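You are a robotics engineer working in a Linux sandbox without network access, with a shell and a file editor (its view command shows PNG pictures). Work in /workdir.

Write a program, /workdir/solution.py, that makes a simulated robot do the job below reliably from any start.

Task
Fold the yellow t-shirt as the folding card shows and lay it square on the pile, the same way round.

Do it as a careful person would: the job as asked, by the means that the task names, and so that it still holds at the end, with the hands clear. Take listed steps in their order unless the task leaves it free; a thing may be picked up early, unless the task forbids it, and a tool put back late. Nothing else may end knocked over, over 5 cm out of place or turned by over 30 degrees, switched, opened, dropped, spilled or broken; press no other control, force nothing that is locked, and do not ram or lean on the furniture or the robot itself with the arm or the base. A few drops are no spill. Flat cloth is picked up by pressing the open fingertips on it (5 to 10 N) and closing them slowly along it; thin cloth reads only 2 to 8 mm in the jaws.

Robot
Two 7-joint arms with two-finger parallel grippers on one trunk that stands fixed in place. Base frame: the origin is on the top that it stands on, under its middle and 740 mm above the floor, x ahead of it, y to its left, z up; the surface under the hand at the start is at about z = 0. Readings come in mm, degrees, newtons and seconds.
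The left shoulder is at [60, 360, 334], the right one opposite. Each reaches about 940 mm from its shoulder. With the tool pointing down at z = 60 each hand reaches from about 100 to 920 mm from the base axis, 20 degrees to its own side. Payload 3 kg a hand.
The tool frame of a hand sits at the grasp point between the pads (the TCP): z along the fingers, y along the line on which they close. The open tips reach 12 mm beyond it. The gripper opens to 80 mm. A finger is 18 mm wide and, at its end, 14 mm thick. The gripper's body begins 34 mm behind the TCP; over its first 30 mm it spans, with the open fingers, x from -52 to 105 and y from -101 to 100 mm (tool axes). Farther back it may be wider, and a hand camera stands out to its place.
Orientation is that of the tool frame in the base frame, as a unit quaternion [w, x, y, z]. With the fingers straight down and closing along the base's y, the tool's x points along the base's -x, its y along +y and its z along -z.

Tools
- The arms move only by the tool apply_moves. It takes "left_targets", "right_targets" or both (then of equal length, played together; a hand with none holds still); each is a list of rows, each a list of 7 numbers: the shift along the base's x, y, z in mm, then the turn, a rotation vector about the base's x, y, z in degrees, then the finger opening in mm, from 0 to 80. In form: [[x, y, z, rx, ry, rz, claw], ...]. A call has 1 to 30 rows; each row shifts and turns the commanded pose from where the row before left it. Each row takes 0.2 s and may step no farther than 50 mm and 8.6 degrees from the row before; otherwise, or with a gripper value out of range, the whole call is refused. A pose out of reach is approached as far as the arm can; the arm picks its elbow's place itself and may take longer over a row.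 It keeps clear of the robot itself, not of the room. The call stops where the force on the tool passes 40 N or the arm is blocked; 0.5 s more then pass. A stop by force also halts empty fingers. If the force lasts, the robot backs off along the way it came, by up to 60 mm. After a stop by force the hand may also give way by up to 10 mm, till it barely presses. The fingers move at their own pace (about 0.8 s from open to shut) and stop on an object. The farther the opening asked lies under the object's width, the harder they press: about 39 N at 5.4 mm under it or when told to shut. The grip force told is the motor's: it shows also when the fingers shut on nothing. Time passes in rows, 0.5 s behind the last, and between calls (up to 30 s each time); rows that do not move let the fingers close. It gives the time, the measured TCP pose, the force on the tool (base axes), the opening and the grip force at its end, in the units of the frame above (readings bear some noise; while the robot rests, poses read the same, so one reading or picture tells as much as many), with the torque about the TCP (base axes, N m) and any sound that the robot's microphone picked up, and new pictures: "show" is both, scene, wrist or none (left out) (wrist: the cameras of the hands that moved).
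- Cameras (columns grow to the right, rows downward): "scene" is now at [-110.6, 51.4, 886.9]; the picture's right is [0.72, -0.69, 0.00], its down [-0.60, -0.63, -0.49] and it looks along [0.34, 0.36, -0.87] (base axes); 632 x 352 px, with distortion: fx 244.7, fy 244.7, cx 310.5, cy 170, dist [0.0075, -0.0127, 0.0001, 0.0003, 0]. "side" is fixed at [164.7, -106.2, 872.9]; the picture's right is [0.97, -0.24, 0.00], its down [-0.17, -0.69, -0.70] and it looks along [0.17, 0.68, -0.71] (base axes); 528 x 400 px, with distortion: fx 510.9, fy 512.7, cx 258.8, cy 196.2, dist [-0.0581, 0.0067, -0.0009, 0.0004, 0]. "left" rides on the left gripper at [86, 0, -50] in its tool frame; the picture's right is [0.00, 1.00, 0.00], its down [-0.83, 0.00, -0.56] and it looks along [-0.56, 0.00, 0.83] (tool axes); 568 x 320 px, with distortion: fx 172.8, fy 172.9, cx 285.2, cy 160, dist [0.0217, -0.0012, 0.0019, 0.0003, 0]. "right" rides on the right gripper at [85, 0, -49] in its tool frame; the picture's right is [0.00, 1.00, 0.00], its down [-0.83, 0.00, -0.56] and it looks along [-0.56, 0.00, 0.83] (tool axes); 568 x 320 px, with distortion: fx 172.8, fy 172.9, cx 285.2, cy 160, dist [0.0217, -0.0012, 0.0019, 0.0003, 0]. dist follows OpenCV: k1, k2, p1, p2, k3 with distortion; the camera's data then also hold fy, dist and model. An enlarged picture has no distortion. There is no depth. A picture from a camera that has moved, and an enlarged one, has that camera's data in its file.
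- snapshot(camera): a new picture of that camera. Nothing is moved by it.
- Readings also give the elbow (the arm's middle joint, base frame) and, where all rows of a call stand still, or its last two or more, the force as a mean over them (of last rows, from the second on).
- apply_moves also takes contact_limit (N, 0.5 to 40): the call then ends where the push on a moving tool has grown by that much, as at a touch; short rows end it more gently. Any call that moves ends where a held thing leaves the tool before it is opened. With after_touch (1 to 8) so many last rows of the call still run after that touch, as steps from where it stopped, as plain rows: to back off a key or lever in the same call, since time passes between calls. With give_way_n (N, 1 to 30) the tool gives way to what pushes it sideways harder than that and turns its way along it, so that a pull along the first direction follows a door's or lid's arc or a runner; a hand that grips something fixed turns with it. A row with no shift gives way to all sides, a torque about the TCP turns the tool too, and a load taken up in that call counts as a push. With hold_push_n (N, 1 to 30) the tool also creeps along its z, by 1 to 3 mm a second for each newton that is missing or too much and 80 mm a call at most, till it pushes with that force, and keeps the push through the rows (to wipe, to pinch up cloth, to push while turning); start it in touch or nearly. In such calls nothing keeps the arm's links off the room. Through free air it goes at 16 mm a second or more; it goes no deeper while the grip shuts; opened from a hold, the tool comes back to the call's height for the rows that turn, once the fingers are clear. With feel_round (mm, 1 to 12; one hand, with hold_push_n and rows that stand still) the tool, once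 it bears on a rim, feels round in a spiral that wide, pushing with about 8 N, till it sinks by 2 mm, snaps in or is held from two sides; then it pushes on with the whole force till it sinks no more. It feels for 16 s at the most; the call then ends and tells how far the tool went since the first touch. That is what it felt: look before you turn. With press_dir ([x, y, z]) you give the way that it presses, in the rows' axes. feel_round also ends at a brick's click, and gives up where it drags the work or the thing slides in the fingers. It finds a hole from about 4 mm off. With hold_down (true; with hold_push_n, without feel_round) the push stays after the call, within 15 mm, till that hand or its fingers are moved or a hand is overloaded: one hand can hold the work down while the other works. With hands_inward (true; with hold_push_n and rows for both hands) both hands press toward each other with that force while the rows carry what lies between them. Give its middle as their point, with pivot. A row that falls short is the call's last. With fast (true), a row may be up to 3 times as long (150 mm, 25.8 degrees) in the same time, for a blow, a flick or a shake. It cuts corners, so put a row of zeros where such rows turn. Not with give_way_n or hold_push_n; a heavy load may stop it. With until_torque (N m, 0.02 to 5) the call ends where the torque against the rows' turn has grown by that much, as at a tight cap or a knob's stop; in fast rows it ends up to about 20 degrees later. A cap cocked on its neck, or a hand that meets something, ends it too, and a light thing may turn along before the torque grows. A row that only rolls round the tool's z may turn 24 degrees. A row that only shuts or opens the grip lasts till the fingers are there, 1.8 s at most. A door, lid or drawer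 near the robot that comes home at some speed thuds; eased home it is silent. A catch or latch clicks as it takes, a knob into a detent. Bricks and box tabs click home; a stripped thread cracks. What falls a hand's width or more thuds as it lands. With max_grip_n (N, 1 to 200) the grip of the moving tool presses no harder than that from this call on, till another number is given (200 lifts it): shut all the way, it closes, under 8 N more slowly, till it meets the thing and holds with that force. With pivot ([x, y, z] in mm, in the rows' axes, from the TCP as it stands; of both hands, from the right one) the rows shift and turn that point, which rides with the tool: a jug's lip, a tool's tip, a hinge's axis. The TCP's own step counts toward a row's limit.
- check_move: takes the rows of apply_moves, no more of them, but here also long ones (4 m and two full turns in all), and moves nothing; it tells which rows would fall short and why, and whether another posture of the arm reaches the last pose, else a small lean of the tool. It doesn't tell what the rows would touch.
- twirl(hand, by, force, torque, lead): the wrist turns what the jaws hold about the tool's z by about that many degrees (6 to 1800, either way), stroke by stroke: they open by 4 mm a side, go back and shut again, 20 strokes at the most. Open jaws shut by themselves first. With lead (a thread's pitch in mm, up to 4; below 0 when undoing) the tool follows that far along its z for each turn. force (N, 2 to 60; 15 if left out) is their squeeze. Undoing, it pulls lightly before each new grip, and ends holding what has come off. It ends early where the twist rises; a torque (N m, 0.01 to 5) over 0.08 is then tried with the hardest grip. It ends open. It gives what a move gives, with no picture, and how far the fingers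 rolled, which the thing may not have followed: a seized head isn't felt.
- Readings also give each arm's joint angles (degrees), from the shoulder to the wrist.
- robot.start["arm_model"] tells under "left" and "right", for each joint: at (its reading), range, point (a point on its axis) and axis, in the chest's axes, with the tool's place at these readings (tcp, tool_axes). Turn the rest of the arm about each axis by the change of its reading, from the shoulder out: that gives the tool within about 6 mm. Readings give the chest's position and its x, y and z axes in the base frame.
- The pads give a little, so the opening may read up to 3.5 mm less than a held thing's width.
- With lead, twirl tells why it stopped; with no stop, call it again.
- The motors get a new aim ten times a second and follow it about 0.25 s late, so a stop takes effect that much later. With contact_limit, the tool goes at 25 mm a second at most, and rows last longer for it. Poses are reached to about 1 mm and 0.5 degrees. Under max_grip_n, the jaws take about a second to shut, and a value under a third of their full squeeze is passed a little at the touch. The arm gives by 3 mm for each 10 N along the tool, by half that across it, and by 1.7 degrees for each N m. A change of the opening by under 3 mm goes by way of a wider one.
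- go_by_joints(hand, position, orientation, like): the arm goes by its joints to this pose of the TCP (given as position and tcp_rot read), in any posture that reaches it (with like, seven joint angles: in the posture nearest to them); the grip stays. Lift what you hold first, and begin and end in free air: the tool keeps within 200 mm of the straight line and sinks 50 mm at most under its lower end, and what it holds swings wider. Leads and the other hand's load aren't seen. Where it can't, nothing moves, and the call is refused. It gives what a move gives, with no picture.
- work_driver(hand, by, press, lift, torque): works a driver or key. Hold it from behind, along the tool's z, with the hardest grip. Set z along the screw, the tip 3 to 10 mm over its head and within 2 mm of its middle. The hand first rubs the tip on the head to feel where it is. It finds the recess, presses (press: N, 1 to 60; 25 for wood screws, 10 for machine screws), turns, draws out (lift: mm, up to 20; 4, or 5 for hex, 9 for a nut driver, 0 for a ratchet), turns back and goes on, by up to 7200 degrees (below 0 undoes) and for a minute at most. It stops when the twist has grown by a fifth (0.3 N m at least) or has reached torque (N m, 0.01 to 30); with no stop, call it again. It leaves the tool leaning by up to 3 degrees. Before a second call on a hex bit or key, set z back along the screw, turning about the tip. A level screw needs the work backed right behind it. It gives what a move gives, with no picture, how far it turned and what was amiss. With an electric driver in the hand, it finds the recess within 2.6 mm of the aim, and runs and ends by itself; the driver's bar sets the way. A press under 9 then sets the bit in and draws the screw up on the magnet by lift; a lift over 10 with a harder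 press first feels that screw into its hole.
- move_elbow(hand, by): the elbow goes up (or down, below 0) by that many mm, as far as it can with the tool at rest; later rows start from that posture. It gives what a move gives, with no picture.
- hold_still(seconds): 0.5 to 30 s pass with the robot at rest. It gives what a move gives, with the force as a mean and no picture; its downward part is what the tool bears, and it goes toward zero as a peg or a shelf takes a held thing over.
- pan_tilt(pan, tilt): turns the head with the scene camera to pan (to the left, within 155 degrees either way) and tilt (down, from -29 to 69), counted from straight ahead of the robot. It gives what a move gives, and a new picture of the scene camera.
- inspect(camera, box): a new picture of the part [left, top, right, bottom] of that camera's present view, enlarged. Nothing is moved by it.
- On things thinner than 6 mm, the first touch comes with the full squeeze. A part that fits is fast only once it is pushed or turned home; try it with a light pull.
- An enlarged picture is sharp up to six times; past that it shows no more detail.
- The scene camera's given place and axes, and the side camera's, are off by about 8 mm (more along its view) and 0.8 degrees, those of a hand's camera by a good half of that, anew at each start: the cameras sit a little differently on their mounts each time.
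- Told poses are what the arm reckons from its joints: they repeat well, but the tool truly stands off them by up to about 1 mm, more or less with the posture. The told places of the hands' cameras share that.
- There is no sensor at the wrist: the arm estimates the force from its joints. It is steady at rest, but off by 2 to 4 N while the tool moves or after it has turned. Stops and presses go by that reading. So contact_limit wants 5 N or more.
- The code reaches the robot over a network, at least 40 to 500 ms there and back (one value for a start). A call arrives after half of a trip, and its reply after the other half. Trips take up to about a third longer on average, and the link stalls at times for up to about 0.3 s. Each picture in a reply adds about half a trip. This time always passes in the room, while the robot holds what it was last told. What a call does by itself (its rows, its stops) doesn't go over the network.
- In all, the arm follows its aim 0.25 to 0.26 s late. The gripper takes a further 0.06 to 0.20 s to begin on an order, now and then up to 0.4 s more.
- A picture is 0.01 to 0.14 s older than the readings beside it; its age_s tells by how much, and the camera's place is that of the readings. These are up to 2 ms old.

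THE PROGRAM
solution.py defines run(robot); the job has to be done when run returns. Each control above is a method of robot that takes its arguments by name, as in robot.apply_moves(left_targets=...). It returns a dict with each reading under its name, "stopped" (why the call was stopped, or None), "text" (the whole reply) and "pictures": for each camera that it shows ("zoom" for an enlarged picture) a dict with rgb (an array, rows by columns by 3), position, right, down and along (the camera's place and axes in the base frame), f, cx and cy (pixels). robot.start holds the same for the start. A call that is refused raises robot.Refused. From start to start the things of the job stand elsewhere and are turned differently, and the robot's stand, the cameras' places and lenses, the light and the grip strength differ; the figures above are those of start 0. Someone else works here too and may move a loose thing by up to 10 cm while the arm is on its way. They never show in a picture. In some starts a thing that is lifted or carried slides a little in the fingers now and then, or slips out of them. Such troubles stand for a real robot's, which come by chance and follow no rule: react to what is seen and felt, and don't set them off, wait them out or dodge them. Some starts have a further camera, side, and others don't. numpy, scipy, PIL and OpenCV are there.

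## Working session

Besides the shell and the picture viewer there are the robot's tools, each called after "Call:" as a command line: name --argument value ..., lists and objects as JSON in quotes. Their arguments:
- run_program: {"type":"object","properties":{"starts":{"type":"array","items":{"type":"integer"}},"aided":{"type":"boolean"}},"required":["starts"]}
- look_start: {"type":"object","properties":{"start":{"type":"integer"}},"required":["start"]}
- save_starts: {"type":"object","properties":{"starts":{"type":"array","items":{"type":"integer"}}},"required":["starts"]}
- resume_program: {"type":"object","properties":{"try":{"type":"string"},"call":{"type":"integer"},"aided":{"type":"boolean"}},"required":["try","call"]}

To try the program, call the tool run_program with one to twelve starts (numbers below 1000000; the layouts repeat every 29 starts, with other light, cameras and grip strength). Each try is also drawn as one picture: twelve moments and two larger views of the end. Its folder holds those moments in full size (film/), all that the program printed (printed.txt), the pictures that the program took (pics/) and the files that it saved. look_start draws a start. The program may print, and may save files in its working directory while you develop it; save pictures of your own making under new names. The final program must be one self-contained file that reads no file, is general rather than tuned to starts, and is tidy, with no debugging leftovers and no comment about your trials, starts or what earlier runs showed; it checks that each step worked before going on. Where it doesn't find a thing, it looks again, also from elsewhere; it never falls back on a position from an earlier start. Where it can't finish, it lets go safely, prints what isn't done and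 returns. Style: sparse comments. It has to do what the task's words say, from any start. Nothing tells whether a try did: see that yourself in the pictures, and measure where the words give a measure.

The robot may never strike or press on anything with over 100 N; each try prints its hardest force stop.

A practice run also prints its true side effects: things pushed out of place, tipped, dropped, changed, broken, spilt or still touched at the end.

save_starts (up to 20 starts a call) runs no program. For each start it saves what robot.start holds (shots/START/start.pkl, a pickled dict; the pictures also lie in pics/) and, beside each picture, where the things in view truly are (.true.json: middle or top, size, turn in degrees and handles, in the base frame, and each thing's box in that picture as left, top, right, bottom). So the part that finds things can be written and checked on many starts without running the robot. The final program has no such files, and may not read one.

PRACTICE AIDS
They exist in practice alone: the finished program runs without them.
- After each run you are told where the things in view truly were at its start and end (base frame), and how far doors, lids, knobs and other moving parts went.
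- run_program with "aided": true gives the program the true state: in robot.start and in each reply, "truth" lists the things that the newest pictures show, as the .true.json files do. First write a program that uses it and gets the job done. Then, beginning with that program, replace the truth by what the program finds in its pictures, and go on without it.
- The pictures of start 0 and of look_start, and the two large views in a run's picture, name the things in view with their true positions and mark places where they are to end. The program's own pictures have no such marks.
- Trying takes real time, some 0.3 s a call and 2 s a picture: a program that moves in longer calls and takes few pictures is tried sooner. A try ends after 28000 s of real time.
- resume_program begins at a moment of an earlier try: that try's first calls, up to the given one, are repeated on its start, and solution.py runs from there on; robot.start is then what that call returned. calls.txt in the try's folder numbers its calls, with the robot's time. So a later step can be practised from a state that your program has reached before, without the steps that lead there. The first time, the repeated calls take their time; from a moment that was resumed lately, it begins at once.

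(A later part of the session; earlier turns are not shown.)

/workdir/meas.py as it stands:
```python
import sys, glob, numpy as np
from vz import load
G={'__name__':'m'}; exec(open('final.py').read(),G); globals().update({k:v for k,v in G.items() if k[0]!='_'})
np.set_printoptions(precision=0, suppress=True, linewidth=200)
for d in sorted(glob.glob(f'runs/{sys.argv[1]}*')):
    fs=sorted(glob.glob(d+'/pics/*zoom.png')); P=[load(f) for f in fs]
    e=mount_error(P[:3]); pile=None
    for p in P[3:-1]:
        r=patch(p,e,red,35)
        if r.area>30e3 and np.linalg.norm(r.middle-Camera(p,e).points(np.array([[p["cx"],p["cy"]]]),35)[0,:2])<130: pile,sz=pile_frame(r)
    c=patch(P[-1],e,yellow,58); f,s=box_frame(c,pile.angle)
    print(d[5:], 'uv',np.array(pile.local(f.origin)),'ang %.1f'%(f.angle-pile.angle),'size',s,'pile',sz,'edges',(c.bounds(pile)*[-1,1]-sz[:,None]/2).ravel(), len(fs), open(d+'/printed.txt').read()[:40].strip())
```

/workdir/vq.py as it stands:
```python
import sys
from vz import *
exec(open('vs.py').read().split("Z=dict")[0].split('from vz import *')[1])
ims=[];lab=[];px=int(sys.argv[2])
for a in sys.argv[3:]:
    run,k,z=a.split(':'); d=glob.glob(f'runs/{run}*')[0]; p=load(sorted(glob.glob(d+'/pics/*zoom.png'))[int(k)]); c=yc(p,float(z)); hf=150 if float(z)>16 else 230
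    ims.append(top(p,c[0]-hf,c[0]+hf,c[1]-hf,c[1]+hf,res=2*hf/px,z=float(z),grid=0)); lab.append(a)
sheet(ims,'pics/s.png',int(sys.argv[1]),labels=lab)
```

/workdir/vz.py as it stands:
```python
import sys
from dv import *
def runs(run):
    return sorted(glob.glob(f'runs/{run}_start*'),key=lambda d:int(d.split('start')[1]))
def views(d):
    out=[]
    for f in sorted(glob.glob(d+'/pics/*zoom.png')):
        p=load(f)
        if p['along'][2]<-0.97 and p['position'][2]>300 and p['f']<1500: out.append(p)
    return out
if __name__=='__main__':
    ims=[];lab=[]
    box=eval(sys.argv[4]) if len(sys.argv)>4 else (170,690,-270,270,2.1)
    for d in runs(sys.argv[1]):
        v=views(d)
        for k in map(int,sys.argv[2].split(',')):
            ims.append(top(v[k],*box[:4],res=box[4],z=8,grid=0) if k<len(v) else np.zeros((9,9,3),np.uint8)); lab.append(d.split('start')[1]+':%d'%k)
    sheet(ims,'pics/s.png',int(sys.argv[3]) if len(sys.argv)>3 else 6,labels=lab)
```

Call:
run_program --starts '[534,535,536,537,538,539,540,541,542,543,544,545]'

```text
start 534: the program ran to its end; ended at 196 s after 102 calls; force stops 0; side effects: none; picture: runs/086_start534/film.png
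truly, at the start (base frame, mm): yellow t-shirt middle [436.0, 1.0, 2.0], its own corners (two of the hem, then the upper outer ends) [[193.0, 150.0, 2.0], [217.0, -182.0, 2.0], [568.0, -243.0, 3.0], [533.0, 260.0, 3.0]], the middle of its top edge [639.0, 15.0, 2.0], 100% lying open; folding card middle [642.0, 457.0, 107.0], turned -88.0 degrees; small wire guard middle [350.0, -410.0, 77.0], turned -90.0 degrees; black thumb nut middle [436.0, -496.0, 70.0], turned -90.0 degrees; leaflet middle [689.0, -500.0, 133.0], turned -90.0 degrees; cracked propeller middle [350.0, -410.0, 40.0], turned -70.0 degrees; exhaust fan middle [350.0, -410.0, 37.0], turned -90.0 degrees; black thumb nut middle [264.0, -324.0, 70.0], turned -90.0 degrees; folded red t-shirt middle [341.0, 416.0, 31.0], turned -102.0 degrees; folded blue t-shirt middle [351.0, 415.0, 10.0], turned -105.0 degrees
truly, at the end (base frame, mm): yellow t-shirt middle [330.0, 423.0, 53.0], its own corners (two of the hem, then the upper outer ends) [[430.0, 437.0, 51.0], [424.0, 389.0, 50.0], [354.0, 438.0, 66.0], [368.0, 376.0, 51.0]], the middle of its top edge [435.0, 406.0, 47.0], 26% lying open; small wire guard middle [350.0, -410.0, 77.0], turned -90.0 degrees; black thumb nut middle [436.0, -496.0, 70.0], turned -90.0 degrees; cracked propeller middle [350.0, -410.0, 40.0], turned -70.0 degrees; exhaust fan middle [350.0, -410.0, 37.0], turned -90.0 degrees; black thumb nut middle [264.0, -324.0, 70.0], turned -90.0 degrees; folded red t-shirt middle [341.0, 416.0, 31.0], turned -102.0 degrees; folded blue t-shirt middle [351.0, 415.0, 10.0], turned -105.0 degrees; folding card middle [642.0, 457.0, 107.0], turned -88.0 degrees; leaflet middle [689.0, -500.0, 133.0], turned -90.0 degrees

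start 535: the program ran to its end; ended at 214 s after 102 calls; force stops 0; side effects: none; picture: runs/086_start535/film.png
truly, at the start (base frame, mm): yellow t-shirt middle [436.0, 0.0, 2.0], its own corners (two of the hem, then the upper outer ends) [[193.0, 150.0, 2.0], [217.0, -182.0, 2.0], [568.0, -243.0, 3.0], [533.0, 260.0, 3.0]], the middle of its top edge [639.0, 15.0, 2.0], 100% lying open; leaflet middle [689.0, -500.0, 133.0], turned -90.0 degrees; folding card middle [668.0, 418.0, 107.0], turned -96.0 degrees; folded red t-shirt middle [351.0, 371.0, 31.0], turned -88.0 degrees; folded blue t-shirt middle [361.0, 376.0, 10.0], turned -91.0 degrees; small wire guard middle [350.0, -410.0, 77.0], turned -90.0 degrees; cracked propeller middle [350.0, -410.0, 40.0], turned -70.0 degrees
truly, at the end (base frame, mm): yellow t-shirt middle [340.0, 376.0, 53.0], its own corners (two of the hem, then the upper outer ends) [[428.0, 423.0, 52.0], [435.0, 350.0, 48.0], [356.0, 401.0, 52.0], [374.0, 344.0, 51.0]], the middle of its top edge [450.0, 389.0, 43.0], 27% lying open; small wire guard middle [350.0, -410.0, 77.0], turned -90.0 degrees; black thumb nut middle [436.0, -496.0, 70.0], turned -90.0 degrees; spinner nut middle [350.0, -410.0, 61.0], turned -90.0 degrees; cracked propeller middle [350.0, -410.0, 40.0], turned -70.0 degrees; exhaust fan middle [350.0, -410.0, 37.0], turned -90.0 degrees; black thumb nut middle [264.0, -324.0, 70.0], turned -90.0 degrees; folded red t-shirt middle [351.0, 371.0, 31.0], turned -88.0 degrees; folded blue t-shirt middle [361.0, 376.0, 10.0], turned -91.0 degrees; folding card middle [668.0, 418.0, 107.0], turned -96.0 degrees; leaflet middle [689.0, -500.0, 133.0], turned -90.0 degrees

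start 536: the program ran to its end; ended at 226 s after 113 calls; force stops 0; side effects: none; picture: runs/086_start536/film.png
truly, at the start (base frame, mm): yellow t-shirt middle [436.0, 201.0, 2.0], its own corners (two of the hem, then the upper outer ends) [[193.0, 350.0, 2.0], [217.0, 18.0, 2.0], [568.0, -43.0, 3.0], [533.0, 460.0, 3.0]], the middle of its top edge [638.0, 215.0, 2.0], 100% lying open; folded red t-shirt middle [241.0, 547.0, 31.0], turned -85.0 degrees; folded blue t-shirt middle [253.0, 555.0, 10.0], turned -87.0 degrees; folding card middle [689.0, 535.0, 107.0], turned -90.0 degrees; small wire guard middle [350.0, -210.0, 77.0], turned -90.0 degrees; leaflet middle [689.0, -300.0, 133.0], turned -90.0 degrees; black thumb nut middle [436.0, -296.0, 70.0], turned -90.0 degrees; cracked propeller middle [350.0, -210.0, 40.0], turned -70.0 degrees; exhaust fan middle [350.0, -210.0, 37.0], turned -90.0 degrees
truly, at the end (base frame, mm): yellow t-shirt middle [227.0, 553.0, 53.0], its own corners (two of the hem, then the upper outer ends) [[323.0, 594.0, 51.0], [312.0, 553.0, 47.0], [246.0, 579.0, 62.0], [258.0, 515.0, 51.0]], the middle of its top edge [331.0, 566.0, 49.0], 26% lying open; black thumb nut middle [436.0, -296.0, 70.0], turned -90.0 degrees; folded red t-shirt middle [241.0, 547.0, 31.0], turned -85.0 degrees; folded blue t-shirt middle [253.0, 555.0, 10.0], turned -87.0 degrees; small wire guard middle [350.0, -210.0, 77.0], turned -90.0 degrees; scrap tray middle [472.0, -450.0, 13.0], turned -90.0 degrees; spinner nut middle [350.0, -210.0, 61.0], turned -90.0 degrees; new propeller middle [270.0, -435.0, 13.0], turned -93.0 degrees; cracked propeller middle [350.0, -210.0, 40.0], turned -70.0 degrees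; exhaust fan middle [350.0, -210.0, 37.0], turned -90.0 degrees; leaflet middle [689.0, -300.0, 133.0], turned -90.0 degrees

start 537: the program ran to its end; ended at 217 s after 103 calls; force stops 0; side effects: none; picture: runs/086_start537/film.png
truly, at the start (base frame, mm): yellow t-shirt middle [436.0, 0.0, 2.0], its own corners (two of the hem, then the upper outer ends) [[193.0, 150.0, 2.0], [217.0, -182.0, 2.0], [568.0, -243.0, 3.0], [533.0, 260.0, 3.0]], the middle of its top edge [639.0, 15.0, 2.0], 100% lying open; folding card middle [682.0, 401.0, 107.0], turned -92.0 degrees; folded red t-shirt middle [386.0, 389.0, 31.0], turned -69.0 degrees; folded blue t-shirt middle [395.0, 398.0, 10.0], turned -72.0 degrees; small wire guard middle [350.0, -410.0, 77.0], turned -90.0 degrees; spinner nut middle [350.0, -410.0, 61.0], turned -90.0 degrees; cracked propeller middle [350.0, -410.0, 40.0], turned -70.0 degrees; exhaust fan middle [350.0, -410.0, 37.0], turned -90.0 degrees; black thumb nut middle [436.0, -496.0, 70.0], turned -90.0 degrees; leaflet middle [689.0, -500.0, 133.0], turned -90.0 degrees
truly, at the end (base frame, mm): yellow t-shirt middle [378.0, 392.0, 54.0], its own corners (two of the hem, then the upper outer ends) [[455.0, 448.0, 51.0], [474.0, 361.0, 54.0], [415.0, 409.0, 64.0], [433.0, 373.0, 56.0]], the middle of its top edge [474.0, 426.0, 46.0], 26% lying open; small wire guard middle [350.0, -410.0, 77.0], turned -90.0 degrees; black thumb nut middle [436.0, -496.0, 70.0], turned -90.0 degrees; cracked propeller middle [350.0, -410.0, 40.0], turned -70.0 degrees; exhaust fan middle [350.0, -410.0, 37.0], turned -90.0 degrees; black thumb nut middle [264.0, -324.0, 70.0], turned -90.0 degrees; folded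 red t-shirt middle [386.0, 389.0, 31.0], turned -69.0 degrees; folded blue t-shirt middle [395.0, 398.0, 10.0], turned -72.0 degrees; folding card middle [682.0, 401.0, 107.0], turned -92.0 degrees; leaflet middle [689.0, -500.0, 133.0], turned -90.0 degrees

start 538: the program ran to its end; ended at 205 s after 103 calls; force stops 0; side effects: none; picture: runs/086_start538/film.png
truly, at the start (base frame, mm): yellow t-shirt middle [436.0, 0.0, 2.0], its own corners (two of the hem, then the upper outer ends) [[193.0, 150.0, 2.0], [217.0, -182.0, 2.0], [568.0, -243.0, 3.0], [533.0, 260.0, 3.0]], the middle of its top edge [639.0, 15.0, 2.0], 100% lying open; folding card middle [645.0, 439.0, 107.0], turned -87.0 degrees; folded red t-shirt middle [340.0, 373.0, 31.0], turned -72.0 degrees; folded blue t-shirt middle [349.0, 383.0, 10.0], turned -75.0 degrees; small wire guard middle [350.0, -410.0, 77.0], turned -90.0 degrees; black thumb nut middle [264.0, -324.0, 70.0], turned -90.0 degrees; cracked propeller middle [350.0, -410.0, 40.0], turned -70.0 degrees; exhaust fan middle [350.0, -410.0, 37.0], turned -90.0 degrees; black thumb nut middle [436.0, -496.0, 70.0], turned -90.0 degrees; leaflet middle [689.0, -500.0, 133.0], turned -90.0 degrees
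truly, at the end (base frame, mm): yellow t-shirt middle [332.0, 364.0, 53.0], its own corners (two of the hem, then the upper outer ends) [[404.0, 435.0, 50.0], [417.0, 374.0, 49.0], [338.0, 375.0, 68.0], [376.0, 350.0, 50.0]], the middle of its top edge [443.0, 393.0, 43.0], 28% lying open; small wire guard middle [350.0, -410.0, 77.0], turned -90.0 degrees; black thumb nut middle [436.0, -496.0, 70.0], turned -90.0 degrees; spinner nut middle [350.0, -410.0, 61.0], turned -90.0 degrees; cracked propeller middle [350.0, -410.0, 40.0], turned -70.0 degrees; exhaust fan middle [350.0, -410.0, 37.0], turned -90.0 degrees; folded red t-shirt middle [340.0, 373.0, 31.0], turned -72.0 degrees; black thumb nut middle [264.0, -324.0, 70.0], turned -90.0 degrees; folded blue t-shirt middle [349.0, 383.0, 10.0], turned -75.0 degrees; folding card middle [645.0, 439.0, 107.0], turned -87.0 degrees; leaflet middle [689.0, -500.0, 133.0], turned -90.0 degrees

start 539: the program ran to its end; ended at 252 s after 116 calls; force stops 0; side effects: none; picture: runs/086_start539/film.png
truly, at the start (base frame, mm): yellow t-shirt middle [436.0, -99.0, 2.0], its own corners (two of the hem, then the upper outer ends) [[193.0, 50.0, 2.0], [217.0, -282.0, 2.0], [568.0, -343.0, 3.0], [533.0, 160.0, 3.0]], the middle of its top edge [639.0, -85.0, 2.0], 100% lying open; folding card middle [627.0, 349.0, 107.0], turned -85.0 degrees; small wire guard middle [350.0, -510.0, 77.0], turned -90.0 degrees; black thumb nut middle [436.0, -596.0, 70.0], turned -90.0 degrees; leaflet middle [689.0, -600.0, 133.0], turned -90.0 degrees; cracked propeller middle [350.0, -510.0, 40.0], turned -70.0 degrees; exhaust fan middle [350.0, -510.0, 37.0], turned -90.0 degrees; black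 thumb nut middle [264.0, -424.0, 70.0], turned -90.0 degrees; folded red t-shirt middle [270.0, 189.0, 31.0], turned -90.0 degrees
truly, at the end (base frame, mm): yellow t-shirt middle [268.0, 186.0, 53.0], its own corners (two of the hem, then the upper outer ends) [[354.0, 233.0, 47.0], [337.0, 146.0, 55.0], [310.0, 220.0, 47.0], [292.0, 187.0, 64.0]], the middle of its top edge [383.0, 189.0, 43.0], 29% lying open; small wire guard middle [350.0, -510.0, 77.0], turned -90.0 degrees; black thumb nut middle [264.0, -424.0, 70.0], turned -90.0 degrees; black thumb nut middle [436.0, -596.0, 70.0], turned -90.0 degrees; folded red t-shirt middle [270.0, 189.0, 31.0], turned -90.0 degrees; cracked propeller middle [350.0, -510.0, 40.0], turned -70.0 degrees; exhaust fan middle [350.0, -510.0, 37.0], turned -90.0 degrees; folded blue t-shirt middle [280.0, 192.0, 10.0], turned -93.0 degrees

start 540: the program ran to its end; ended at 224 s after 115 calls; force stops 0; side effects: none; picture: runs/086_start540/film.png
truly, at the start (base frame, mm): yellow t-shirt middle [436.0, 201.0, 2.0], its own corners (two of the hem, then the upper outer ends) [[193.0, 350.0, 2.0], [217.0, 18.0, 2.0], [568.0, -43.0, 3.0], [533.0, 460.0, 3.0]], the middle of its top edge [638.0, 215.0, 2.0], 100% lying open; folding card middle [657.0, 605.0, 107.0], turned -86.0 degrees; folded red t-shirt middle [258.0, 563.0, 31.0], turned -89.0 degrees; folded blue t-shirt middle [268.0, 566.0, 10.0], turned -92.0 degrees; leaflet middle [689.0, -300.0, 133.0], turned -90.0 degrees; exhaust fan middle [350.0, -210.0, 37.0], turned -90.0 degrees
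truly, at the end (base frame, mm): yellow t-shirt middle [242.0, 564.0, 53.0], its own corners (two of the hem, then the upper outer ends) [[324.0, 602.0, 51.0], [329.0, 535.0, 48.0], [278.0, 576.0, 64.0], [276.0, 530.0, 50.0]], the middle of its top edge [357.0, 571.0, 43.0], 29% lying open; black thumb nut middle [436.0, -296.0, 70.0], turned -90.0 degrees; folded red t-shirt middle [258.0, 563.0, 31.0], turned -89.0 degrees; folded blue t-shirt middle [268.0, 566.0, 10.0], turned -92.0 degrees; small wire guard middle [350.0, -210.0, 77.0], turned -90.0 degrees; scrap tray middle [472.0, -450.0, 13.0], turned -90.0 degrees; spinner nut middle [350.0, -210.0, 61.0], turned -90.0 degrees; new propeller middle [270.0, -435.0, 13.0], turned -93.0 degrees; cracked propeller middle [350.0, -210.0, 40.0], turned -70.0 degrees; exhaust fan middle [350.0, -210.0, 37.0], turned -90.0 degrees; leaflet middle [689.0, -300.0, 133.0], turned -90.0 degrees

start 541: the program ran to its end; ended at 261 s after 116 calls; force stops 0; side effects: none; picture: runs/086_start541/film.png
truly, at the start (base frame, mm): yellow t-shirt middle [436.0, 200.0, 2.0], its own corners (two of the hem, then the upper outer ends) [[193.0, 350.0, 2.0], [217.0, 18.0, 2.0], [568.0, -43.0, 3.0], [533.0, 460.0, 3.0]], the middle of its top edge [639.0, 215.0, 2.0], 100% lying open; folded red t-shirt middle [215.0, 554.0, 31.0], turned -90.0 degrees; folded blue t-shirt middle [225.0, 557.0, 10.0], turned -93.0 degrees; folding card middle [652.0, 621.0, 107.0], turned -87.0 degrees; small wire guard middle [350.0, -210.0, 77.0], turned -90.0 degrees; black thumb nut middle [264.0, -124.0, 70.0], turned -90.0 degrees; spinner nut middle [350.0, -210.0, 61.0], turned -90.0 degrees;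 cracked propeller middle [350.0, -210.0, 40.0], turned -70.0 degrees; exhaust fan middle [350.0, -210.0, 37.0], turned -90.0 degrees; black thumb nut middle [436.0, -296.0, 70.0], turned -90.0 degrees; leaflet middle [689.0, -300.0, 133.0], turned -90.0 degrees
truly, at the end (base frame, mm): yellow t-shirt middle [205.0, 560.0, 53.0], its own corners (two of the hem, then the upper outer ends) [[295.0, 588.0, 50.0], [309.0, 533.0, 50.0], [219.0, 578.0, 66.0], [240.0, 522.0, 50.0]], the middle of its top edge [307.0, 562.0, 49.0], 27% lying open; black thumb nut middle [436.0, -296.0, 70.0], turned -90.0 degrees; folded red t-shirt middle [214.0, 554.0, 31.0], turned -90.0 degrees; small wire guard middle [350.0, -210.0, 77.0], turned -90.0 degrees; folded blue t-shirt middle [225.0, 557.0, 10.0], turned -93.0 degrees; scrap tray middle [472.0, -450.0, 13.0], turned -90.0 degrees; spinner nut middle [350.0, -210.0, 61.0], turned -90.0 degrees; new propeller middle [270.0, -435.0, 13.0], turned -93.0 degrees; cracked propeller middle [350.0, -210.0, 40.0], turned -70.0 degrees; exhaust fan middle [350.0, -210.0, 37.0], turned -90.0 degrees; leaflet middle [689.0, -300.0, 133.0], turned -90.0 degrees

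start 542: the program ran to its end; ended at 244 s after 111 calls; force stops 0; side effects: none; picture: runs/086_start542/film.png
truly, at the start (base frame, mm): yellow t-shirt middle [436.0, 201.0, 2.0], its own corners (two of the hem, then the upper outer ends) [[193.0, 350.0, 2.0], [217.0, 18.0, 2.0], [568.0, -43.0, 3.0], [533.0, 460.0, 3.0]], the middle of its top edge [638.0, 215.0, 2.0], 100% lying open; folding card middle [656.0, 625.0, 107.0], turned -85.0 degrees; folded red t-shirt middle [223.0, 565.0, 31.0], turned -96.0 degrees; leaflet middle [689.0, -300.0, 133.0], turned -90.0 degrees; folded blue t-shirt middle [233.0, 562.0, 10.0], turned -98.0 degrees; small wire guard middle [350.0, -210.0, 77.0], turned -90.0 degrees; spinner nut middle [350.0, -210.0, 61.0], turned -90.0 degrees; cracked propeller middle [350.0, -210.0, 40.0], turned -70.0 degrees; black thumb nut middle [436.0, -296.0, 70.0], turned -90.0 degrees; exhaust fan middle [350.0, -210.0, 37.0], turned -90.0 degrees; black thumb nut middle [264.0, -124.0, 70.0], turned -90.0 degrees
truly, at the end (base frame, mm): yellow t-shirt middle [206.0, 567.0, 53.0], its own corners (two of the hem, then the upper outer ends) [[299.0, 586.0, 51.0], [297.0, 521.0, 48.0], [251.0, 569.0, 66.0], [245.0, 525.0, 49.0]], the middle of its top edge [313.0, 552.0, 43.0], 28% lying open; black thumb nut middle [436.0, -296.0, 70.0], turned -90.0 degrees; folded red t-shirt middle [223.0, 565.0, 31.0], turned -96.0 degrees; small wire guard middle [350.0, -210.0, 77.0], turned -90.0 degrees; folded blue t-shirt middle [233.0, 562.0, 10.0], turned -98.0 degrees; scrap tray middle [472.0, -450.0, 13.0], turned -90.0 degrees; spinner nut middle [350.0, -210.0, 61.0], turned -90.0 degrees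; new propeller middle [270.0, -435.0, 13.0], turned -93.0 degrees; cracked propeller middle [350.0, -210.0, 40.0], turned -70.0 degrees; exhaust fan middle [350.0, -210.0, 37.0], turned -90.0 degrees; leaflet middle [689.0, -300.0, 133.0], turned -90.0 degrees

start 543: the program ran to its end; ended at 244 s after 117 calls; force stops 0; side effects: none; picture: runs/086_start543/film.png
truly, at the start (base frame, mm): yellow t-shirt middle [436.0, 301.0, 2.0], its own corners (two of the hem, then the upper outer ends) [[193.0, 450.0, 2.0], [217.0, 118.0, 2.0], [568.0, 57.0, 3.0], [533.0, 560.0, 3.0]], the middle of its top edge [638.0, 315.0, 2.0], 100% lying open; small wire guard middle [350.0, -110.0, 77.0], turned -90.0 degrees; spinner nut middle [350.0, -110.0, 61.0], turned -90.0 degrees; black thumb nut middle [264.0, -24.0, 70.0], turned -90.0 degrees; cracked propeller middle [350.0, -110.0, 40.0], turned -70.0 degrees; exhaust fan middle [350.0, -110.0, 37.0], turned -90.0 degrees; black thumb nut middle [436.0, -196.0, 70.0], turned -90.0 degrees; folded red t-shirt middle [259.0, 601.0, 31.0], turned -119.0 degrees; leaflet middle [689.0, -200.0, 133.0], turned -90.0 degrees; folded blue t-shirt middle [268.0, 604.0, 10.0], turned -122.0 degrees; folding card middle [649.0, 738.0, 107.0], turned -94.0 degrees
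truly, at the end (base frame, mm): yellow t-shirt middle [250.0, 608.0, 54.0], its own corners (two of the hem, then the upper outer ends) [[355.0, 615.0, 52.0], [327.0, 554.0, 48.0], [271.0, 622.0, 66.0], [259.0, 555.0, 55.0]], the middle of its top edge [338.0, 563.0, 48.0], 27% lying open; folded red t-shirt middle [259.0, 601.0, 31.0], turned -119.0 degrees; folded blue t-shirt middle [268.0, 604.0, 10.0], turned -122.0 degrees; black thumb nut middle [436.0, -196.0, 70.0], turned -90.0 degrees; scrap tray middle [472.0, -350.0, 13.0], turned -90.0 degrees; new propeller middle [270.0, -335.0, 13.0], turned -93.0 degrees

start 544: the program ran to its end; ended at 192 s after 100 calls; force stops 0; side effects: none; picture: runs/086_start544/film.png
truly, at the start (base frame, mm): yellow t-shirt middle [436.0, 1.0, 2.0], its own corners (two of the hem, then the upper outer ends) [[193.0, 150.0, 2.0], [217.0, -182.0, 2.0], [568.0, -243.0, 3.0], [533.0, 260.0, 3.0]], the middle of its top edge [639.0, 15.0, 2.0], 100% lying open; folding card middle [652.0, 431.0, 107.0], turned -81.0 degrees; small wire guard middle [350.0, -410.0, 77.0], turned -90.0 degrees; black thumb nut middle [264.0, -324.0, 70.0], turned -90.0 degrees; cracked propeller middle [350.0, -410.0, 40.0], turned -70.0 degrees; exhaust fan middle [350.0, -410.0, 37.0], turned -90.0 degrees; folded red t-shirt middle [341.0, 397.0, 31.0], turned -67.0 degrees; black thumb nut middle [436.0, -496.0, 70.0], turned -90.0 degrees; folded blue t-shirt middle [348.0, 404.0, 10.0], turned -69.0 degrees; leaflet middle [689.0, -500.0, 133.0], turned -90.0 degrees
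truly, at the end (base frame, mm): yellow t-shirt middle [330.0, 397.0, 54.0], its own corners (two of the hem, then the upper outer ends) [[399.0, 466.0, 53.0], [435.0, 414.0, 46.0], [337.0, 427.0, 58.0], [363.0, 377.0, 49.0]], the middle of its top edge [422.0, 446.0, 45.0], 26% lying open; small wire guard middle [350.0, -410.0, 77.0], turned -90.0 degrees; black thumb nut middle [436.0, -496.0, 70.0], turned -90.0 degrees; spinner nut middle [350.0, -410.0, 61.0], turned -90.0 degrees; cracked propeller middle [350.0, -410.0, 40.0], turned -70.0 degrees; exhaust fan middle [350.0, -410.0, 37.0], turned -90.0 degrees; black thumb nut middle [264.0, -324.0, 70.0], turned -90.0 degrees; folded red t-shirt middle [340.0, 397.0, 31.0], turned -67.0 degrees; folded blue t-shirt middle [348.0, 404.0, 10.0], turned -69.0 degrees; folding card middle [652.0, 431.0, 107.0], turned -81.0 degrees; leaflet middle [689.0, -500.0, 133.0], turned -90.0 degrees

start 545: the program ran to its end; ended at 235 s after 100 calls; force stops 0; side effects: none; picture: runs/086_start545/film.png
truly, at the start (base frame, mm): yellow t-shirt middle [436.0, 1.0, 2.0], its own corners (two of the hem, then the upper outer ends) [[193.0, 150.0, 2.0], [217.0, -182.0, 2.0], [568.0, -243.0, 3.0], [533.0, 260.0, 3.0]], the middle of its top edge [639.0, 15.0, 2.0], 100% lying open; folding card middle [668.0, 447.0, 107.0], turned -96.0 degrees; leaflet middle [689.0, -500.0, 133.0], turned -90.0 degrees; black thumb nut middle [436.0, -496.0, 70.0], turned -90.0 degrees; small wire guard middle [350.0, -410.0, 77.0], turned -90.0 degrees; cracked propeller middle [350.0, -410.0, 40.0], turned -70.0 degrees; folded red t-shirt middle [346.0, 415.0, 31.0], turned -72.0 degrees;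 exhaust fan middle [350.0, -410.0, 37.0], turned -90.0 degrees; folded blue t-shirt middle [355.0, 425.0, 10.0], turned -75.0 degrees
truly, at the end (base frame, mm): yellow t-shirt middle [338.0, 410.0, 55.0], its own corners (two of the hem, then the upper outer ends) [[410.0, 462.0, 60.0], [430.0, 423.0, 49.0], [358.0, 438.0, 64.0], [390.0, 382.0, 51.0]], the middle of its top edge [437.0, 440.0, 43.0], 25% lying open; small wire guard middle [350.0, -410.0, 77.0], turned -90.0 degrees; black thumb nut middle [436.0, -496.0, 70.0], turned -90.0 degrees; cracked propeller middle [350.0, -410.0, 40.0], turned -70.0 degrees; exhaust fan middle [350.0, -410.0, 37.0], turned -90.0 degrees; black thumb nut middle [264.0, -324.0, 70.0], turned -90.0 degrees; folded red t-shirt middle [346.0, 415.0, 31.0], turned -72.0 degrees; folded blue t-shirt middle [355.0, 425.0, 10.0], turned -75.0 degrees; folding card middle [668.0, 447.0, 107.0], turned -96.0 degrees; leaflet middle [689.0, -500.0, 133.0], turned -90.0 degrees
```

```bash
cd /workdir && python meas.py 086; python vq.py 4 330 $(for n in $(seq 534 545); do echo 086_start$n:-1:58; done)
```

```text
086_start534 uv [-5.  2.] ang 2.6 size [215. 184.] pile [213. 176.] edges [ 5. -4.  2. 12.] 11 
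086_start535 uv [0. 2.] ang -0.2 size [216. 191.] pile [214. 177.] edges [ 1.  1.  6. 14.] 11 
086_start536 uv [-3.  5.] ang 1.9 size [212. 187.] pile [214. 176.] edges [ 1. -4.  1. 12.] 12 
086_start537 uv [0. 3.] ang -2.4 size [211. 181.] pile [213. 176.] edges [-1.  1.  4.  7.] 11 
086_start538 uv [ 3. -7.] ang -2.9 size [218. 187.] pile [212. 174.] edges [ 2.  8. 15.  1.] 11 
086_start539 uv [10. -5.] ang 0.4 size [221. 191.] pile [213. 175.] edges [-7. 14. 14.  4.] 12 
086_start540 uv [-3. -5.] ang 1.3 size [221. 194.] pile [212. 174.] edges [ 8.  1. 16.  7.] 12 
086_start541 uv [-0.  2.] ang 3.7 size [213. 191.] pile [214. 176.] edges [ 1. -2.  6. 15.] 12 
086_start542 uv [-9. -5.] ang -0.4 size [221. 193.] pile [214. 176.] edges [13. -6. 14.  7.] 12 
086_start543 uv [-4.  1.] ang 3.7 size [210. 186.] pile [212. 176.] edges [ 5. -2.  7. 10.] 12 
086_start544 uv [-1.  1.] ang 0.8 size [209. 189.] pile [214. 176.] edges [-2. -4.  6.  9.] 11 
086_start545 uv [ 0. -4.] ang -3.0 size [208. 181.] pile [212. 174.] edges [1. 1. 9. 2.] 11 
```

View /workdir/pics/s.png

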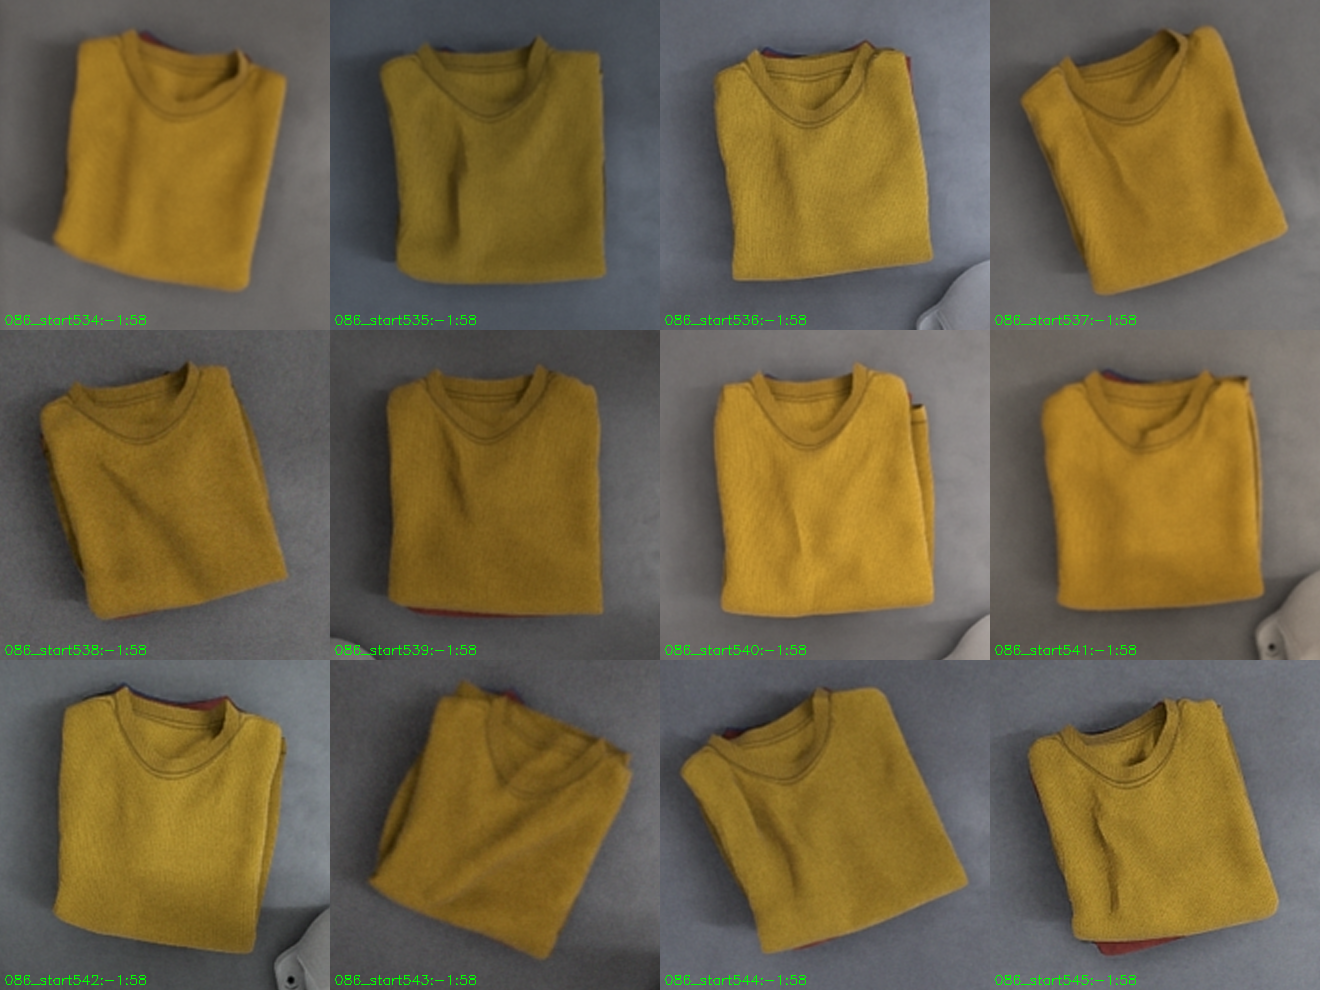

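```bash
cd /workdir; cmp final.py solution.py && echo same; cp final.py final_086.py; python vq.py 3 440 086_start540:-2:18 086_start540:-1:58 086_start542:-1:58 086_start543:-2:18 086_start543:-1:58 086_start541:-1:58; ls runs/086_start540/pics | grep zoom.png
```

```text
same
005_zoom.png
008_zoom.png
010_zoom.png
013_zoom.png
033_zoom.png
052_zoom.png
067_zoom.png
086_zoom.png
109_zoom.png
111_zoom.png
123_zoom.png
144_zoom.png
```

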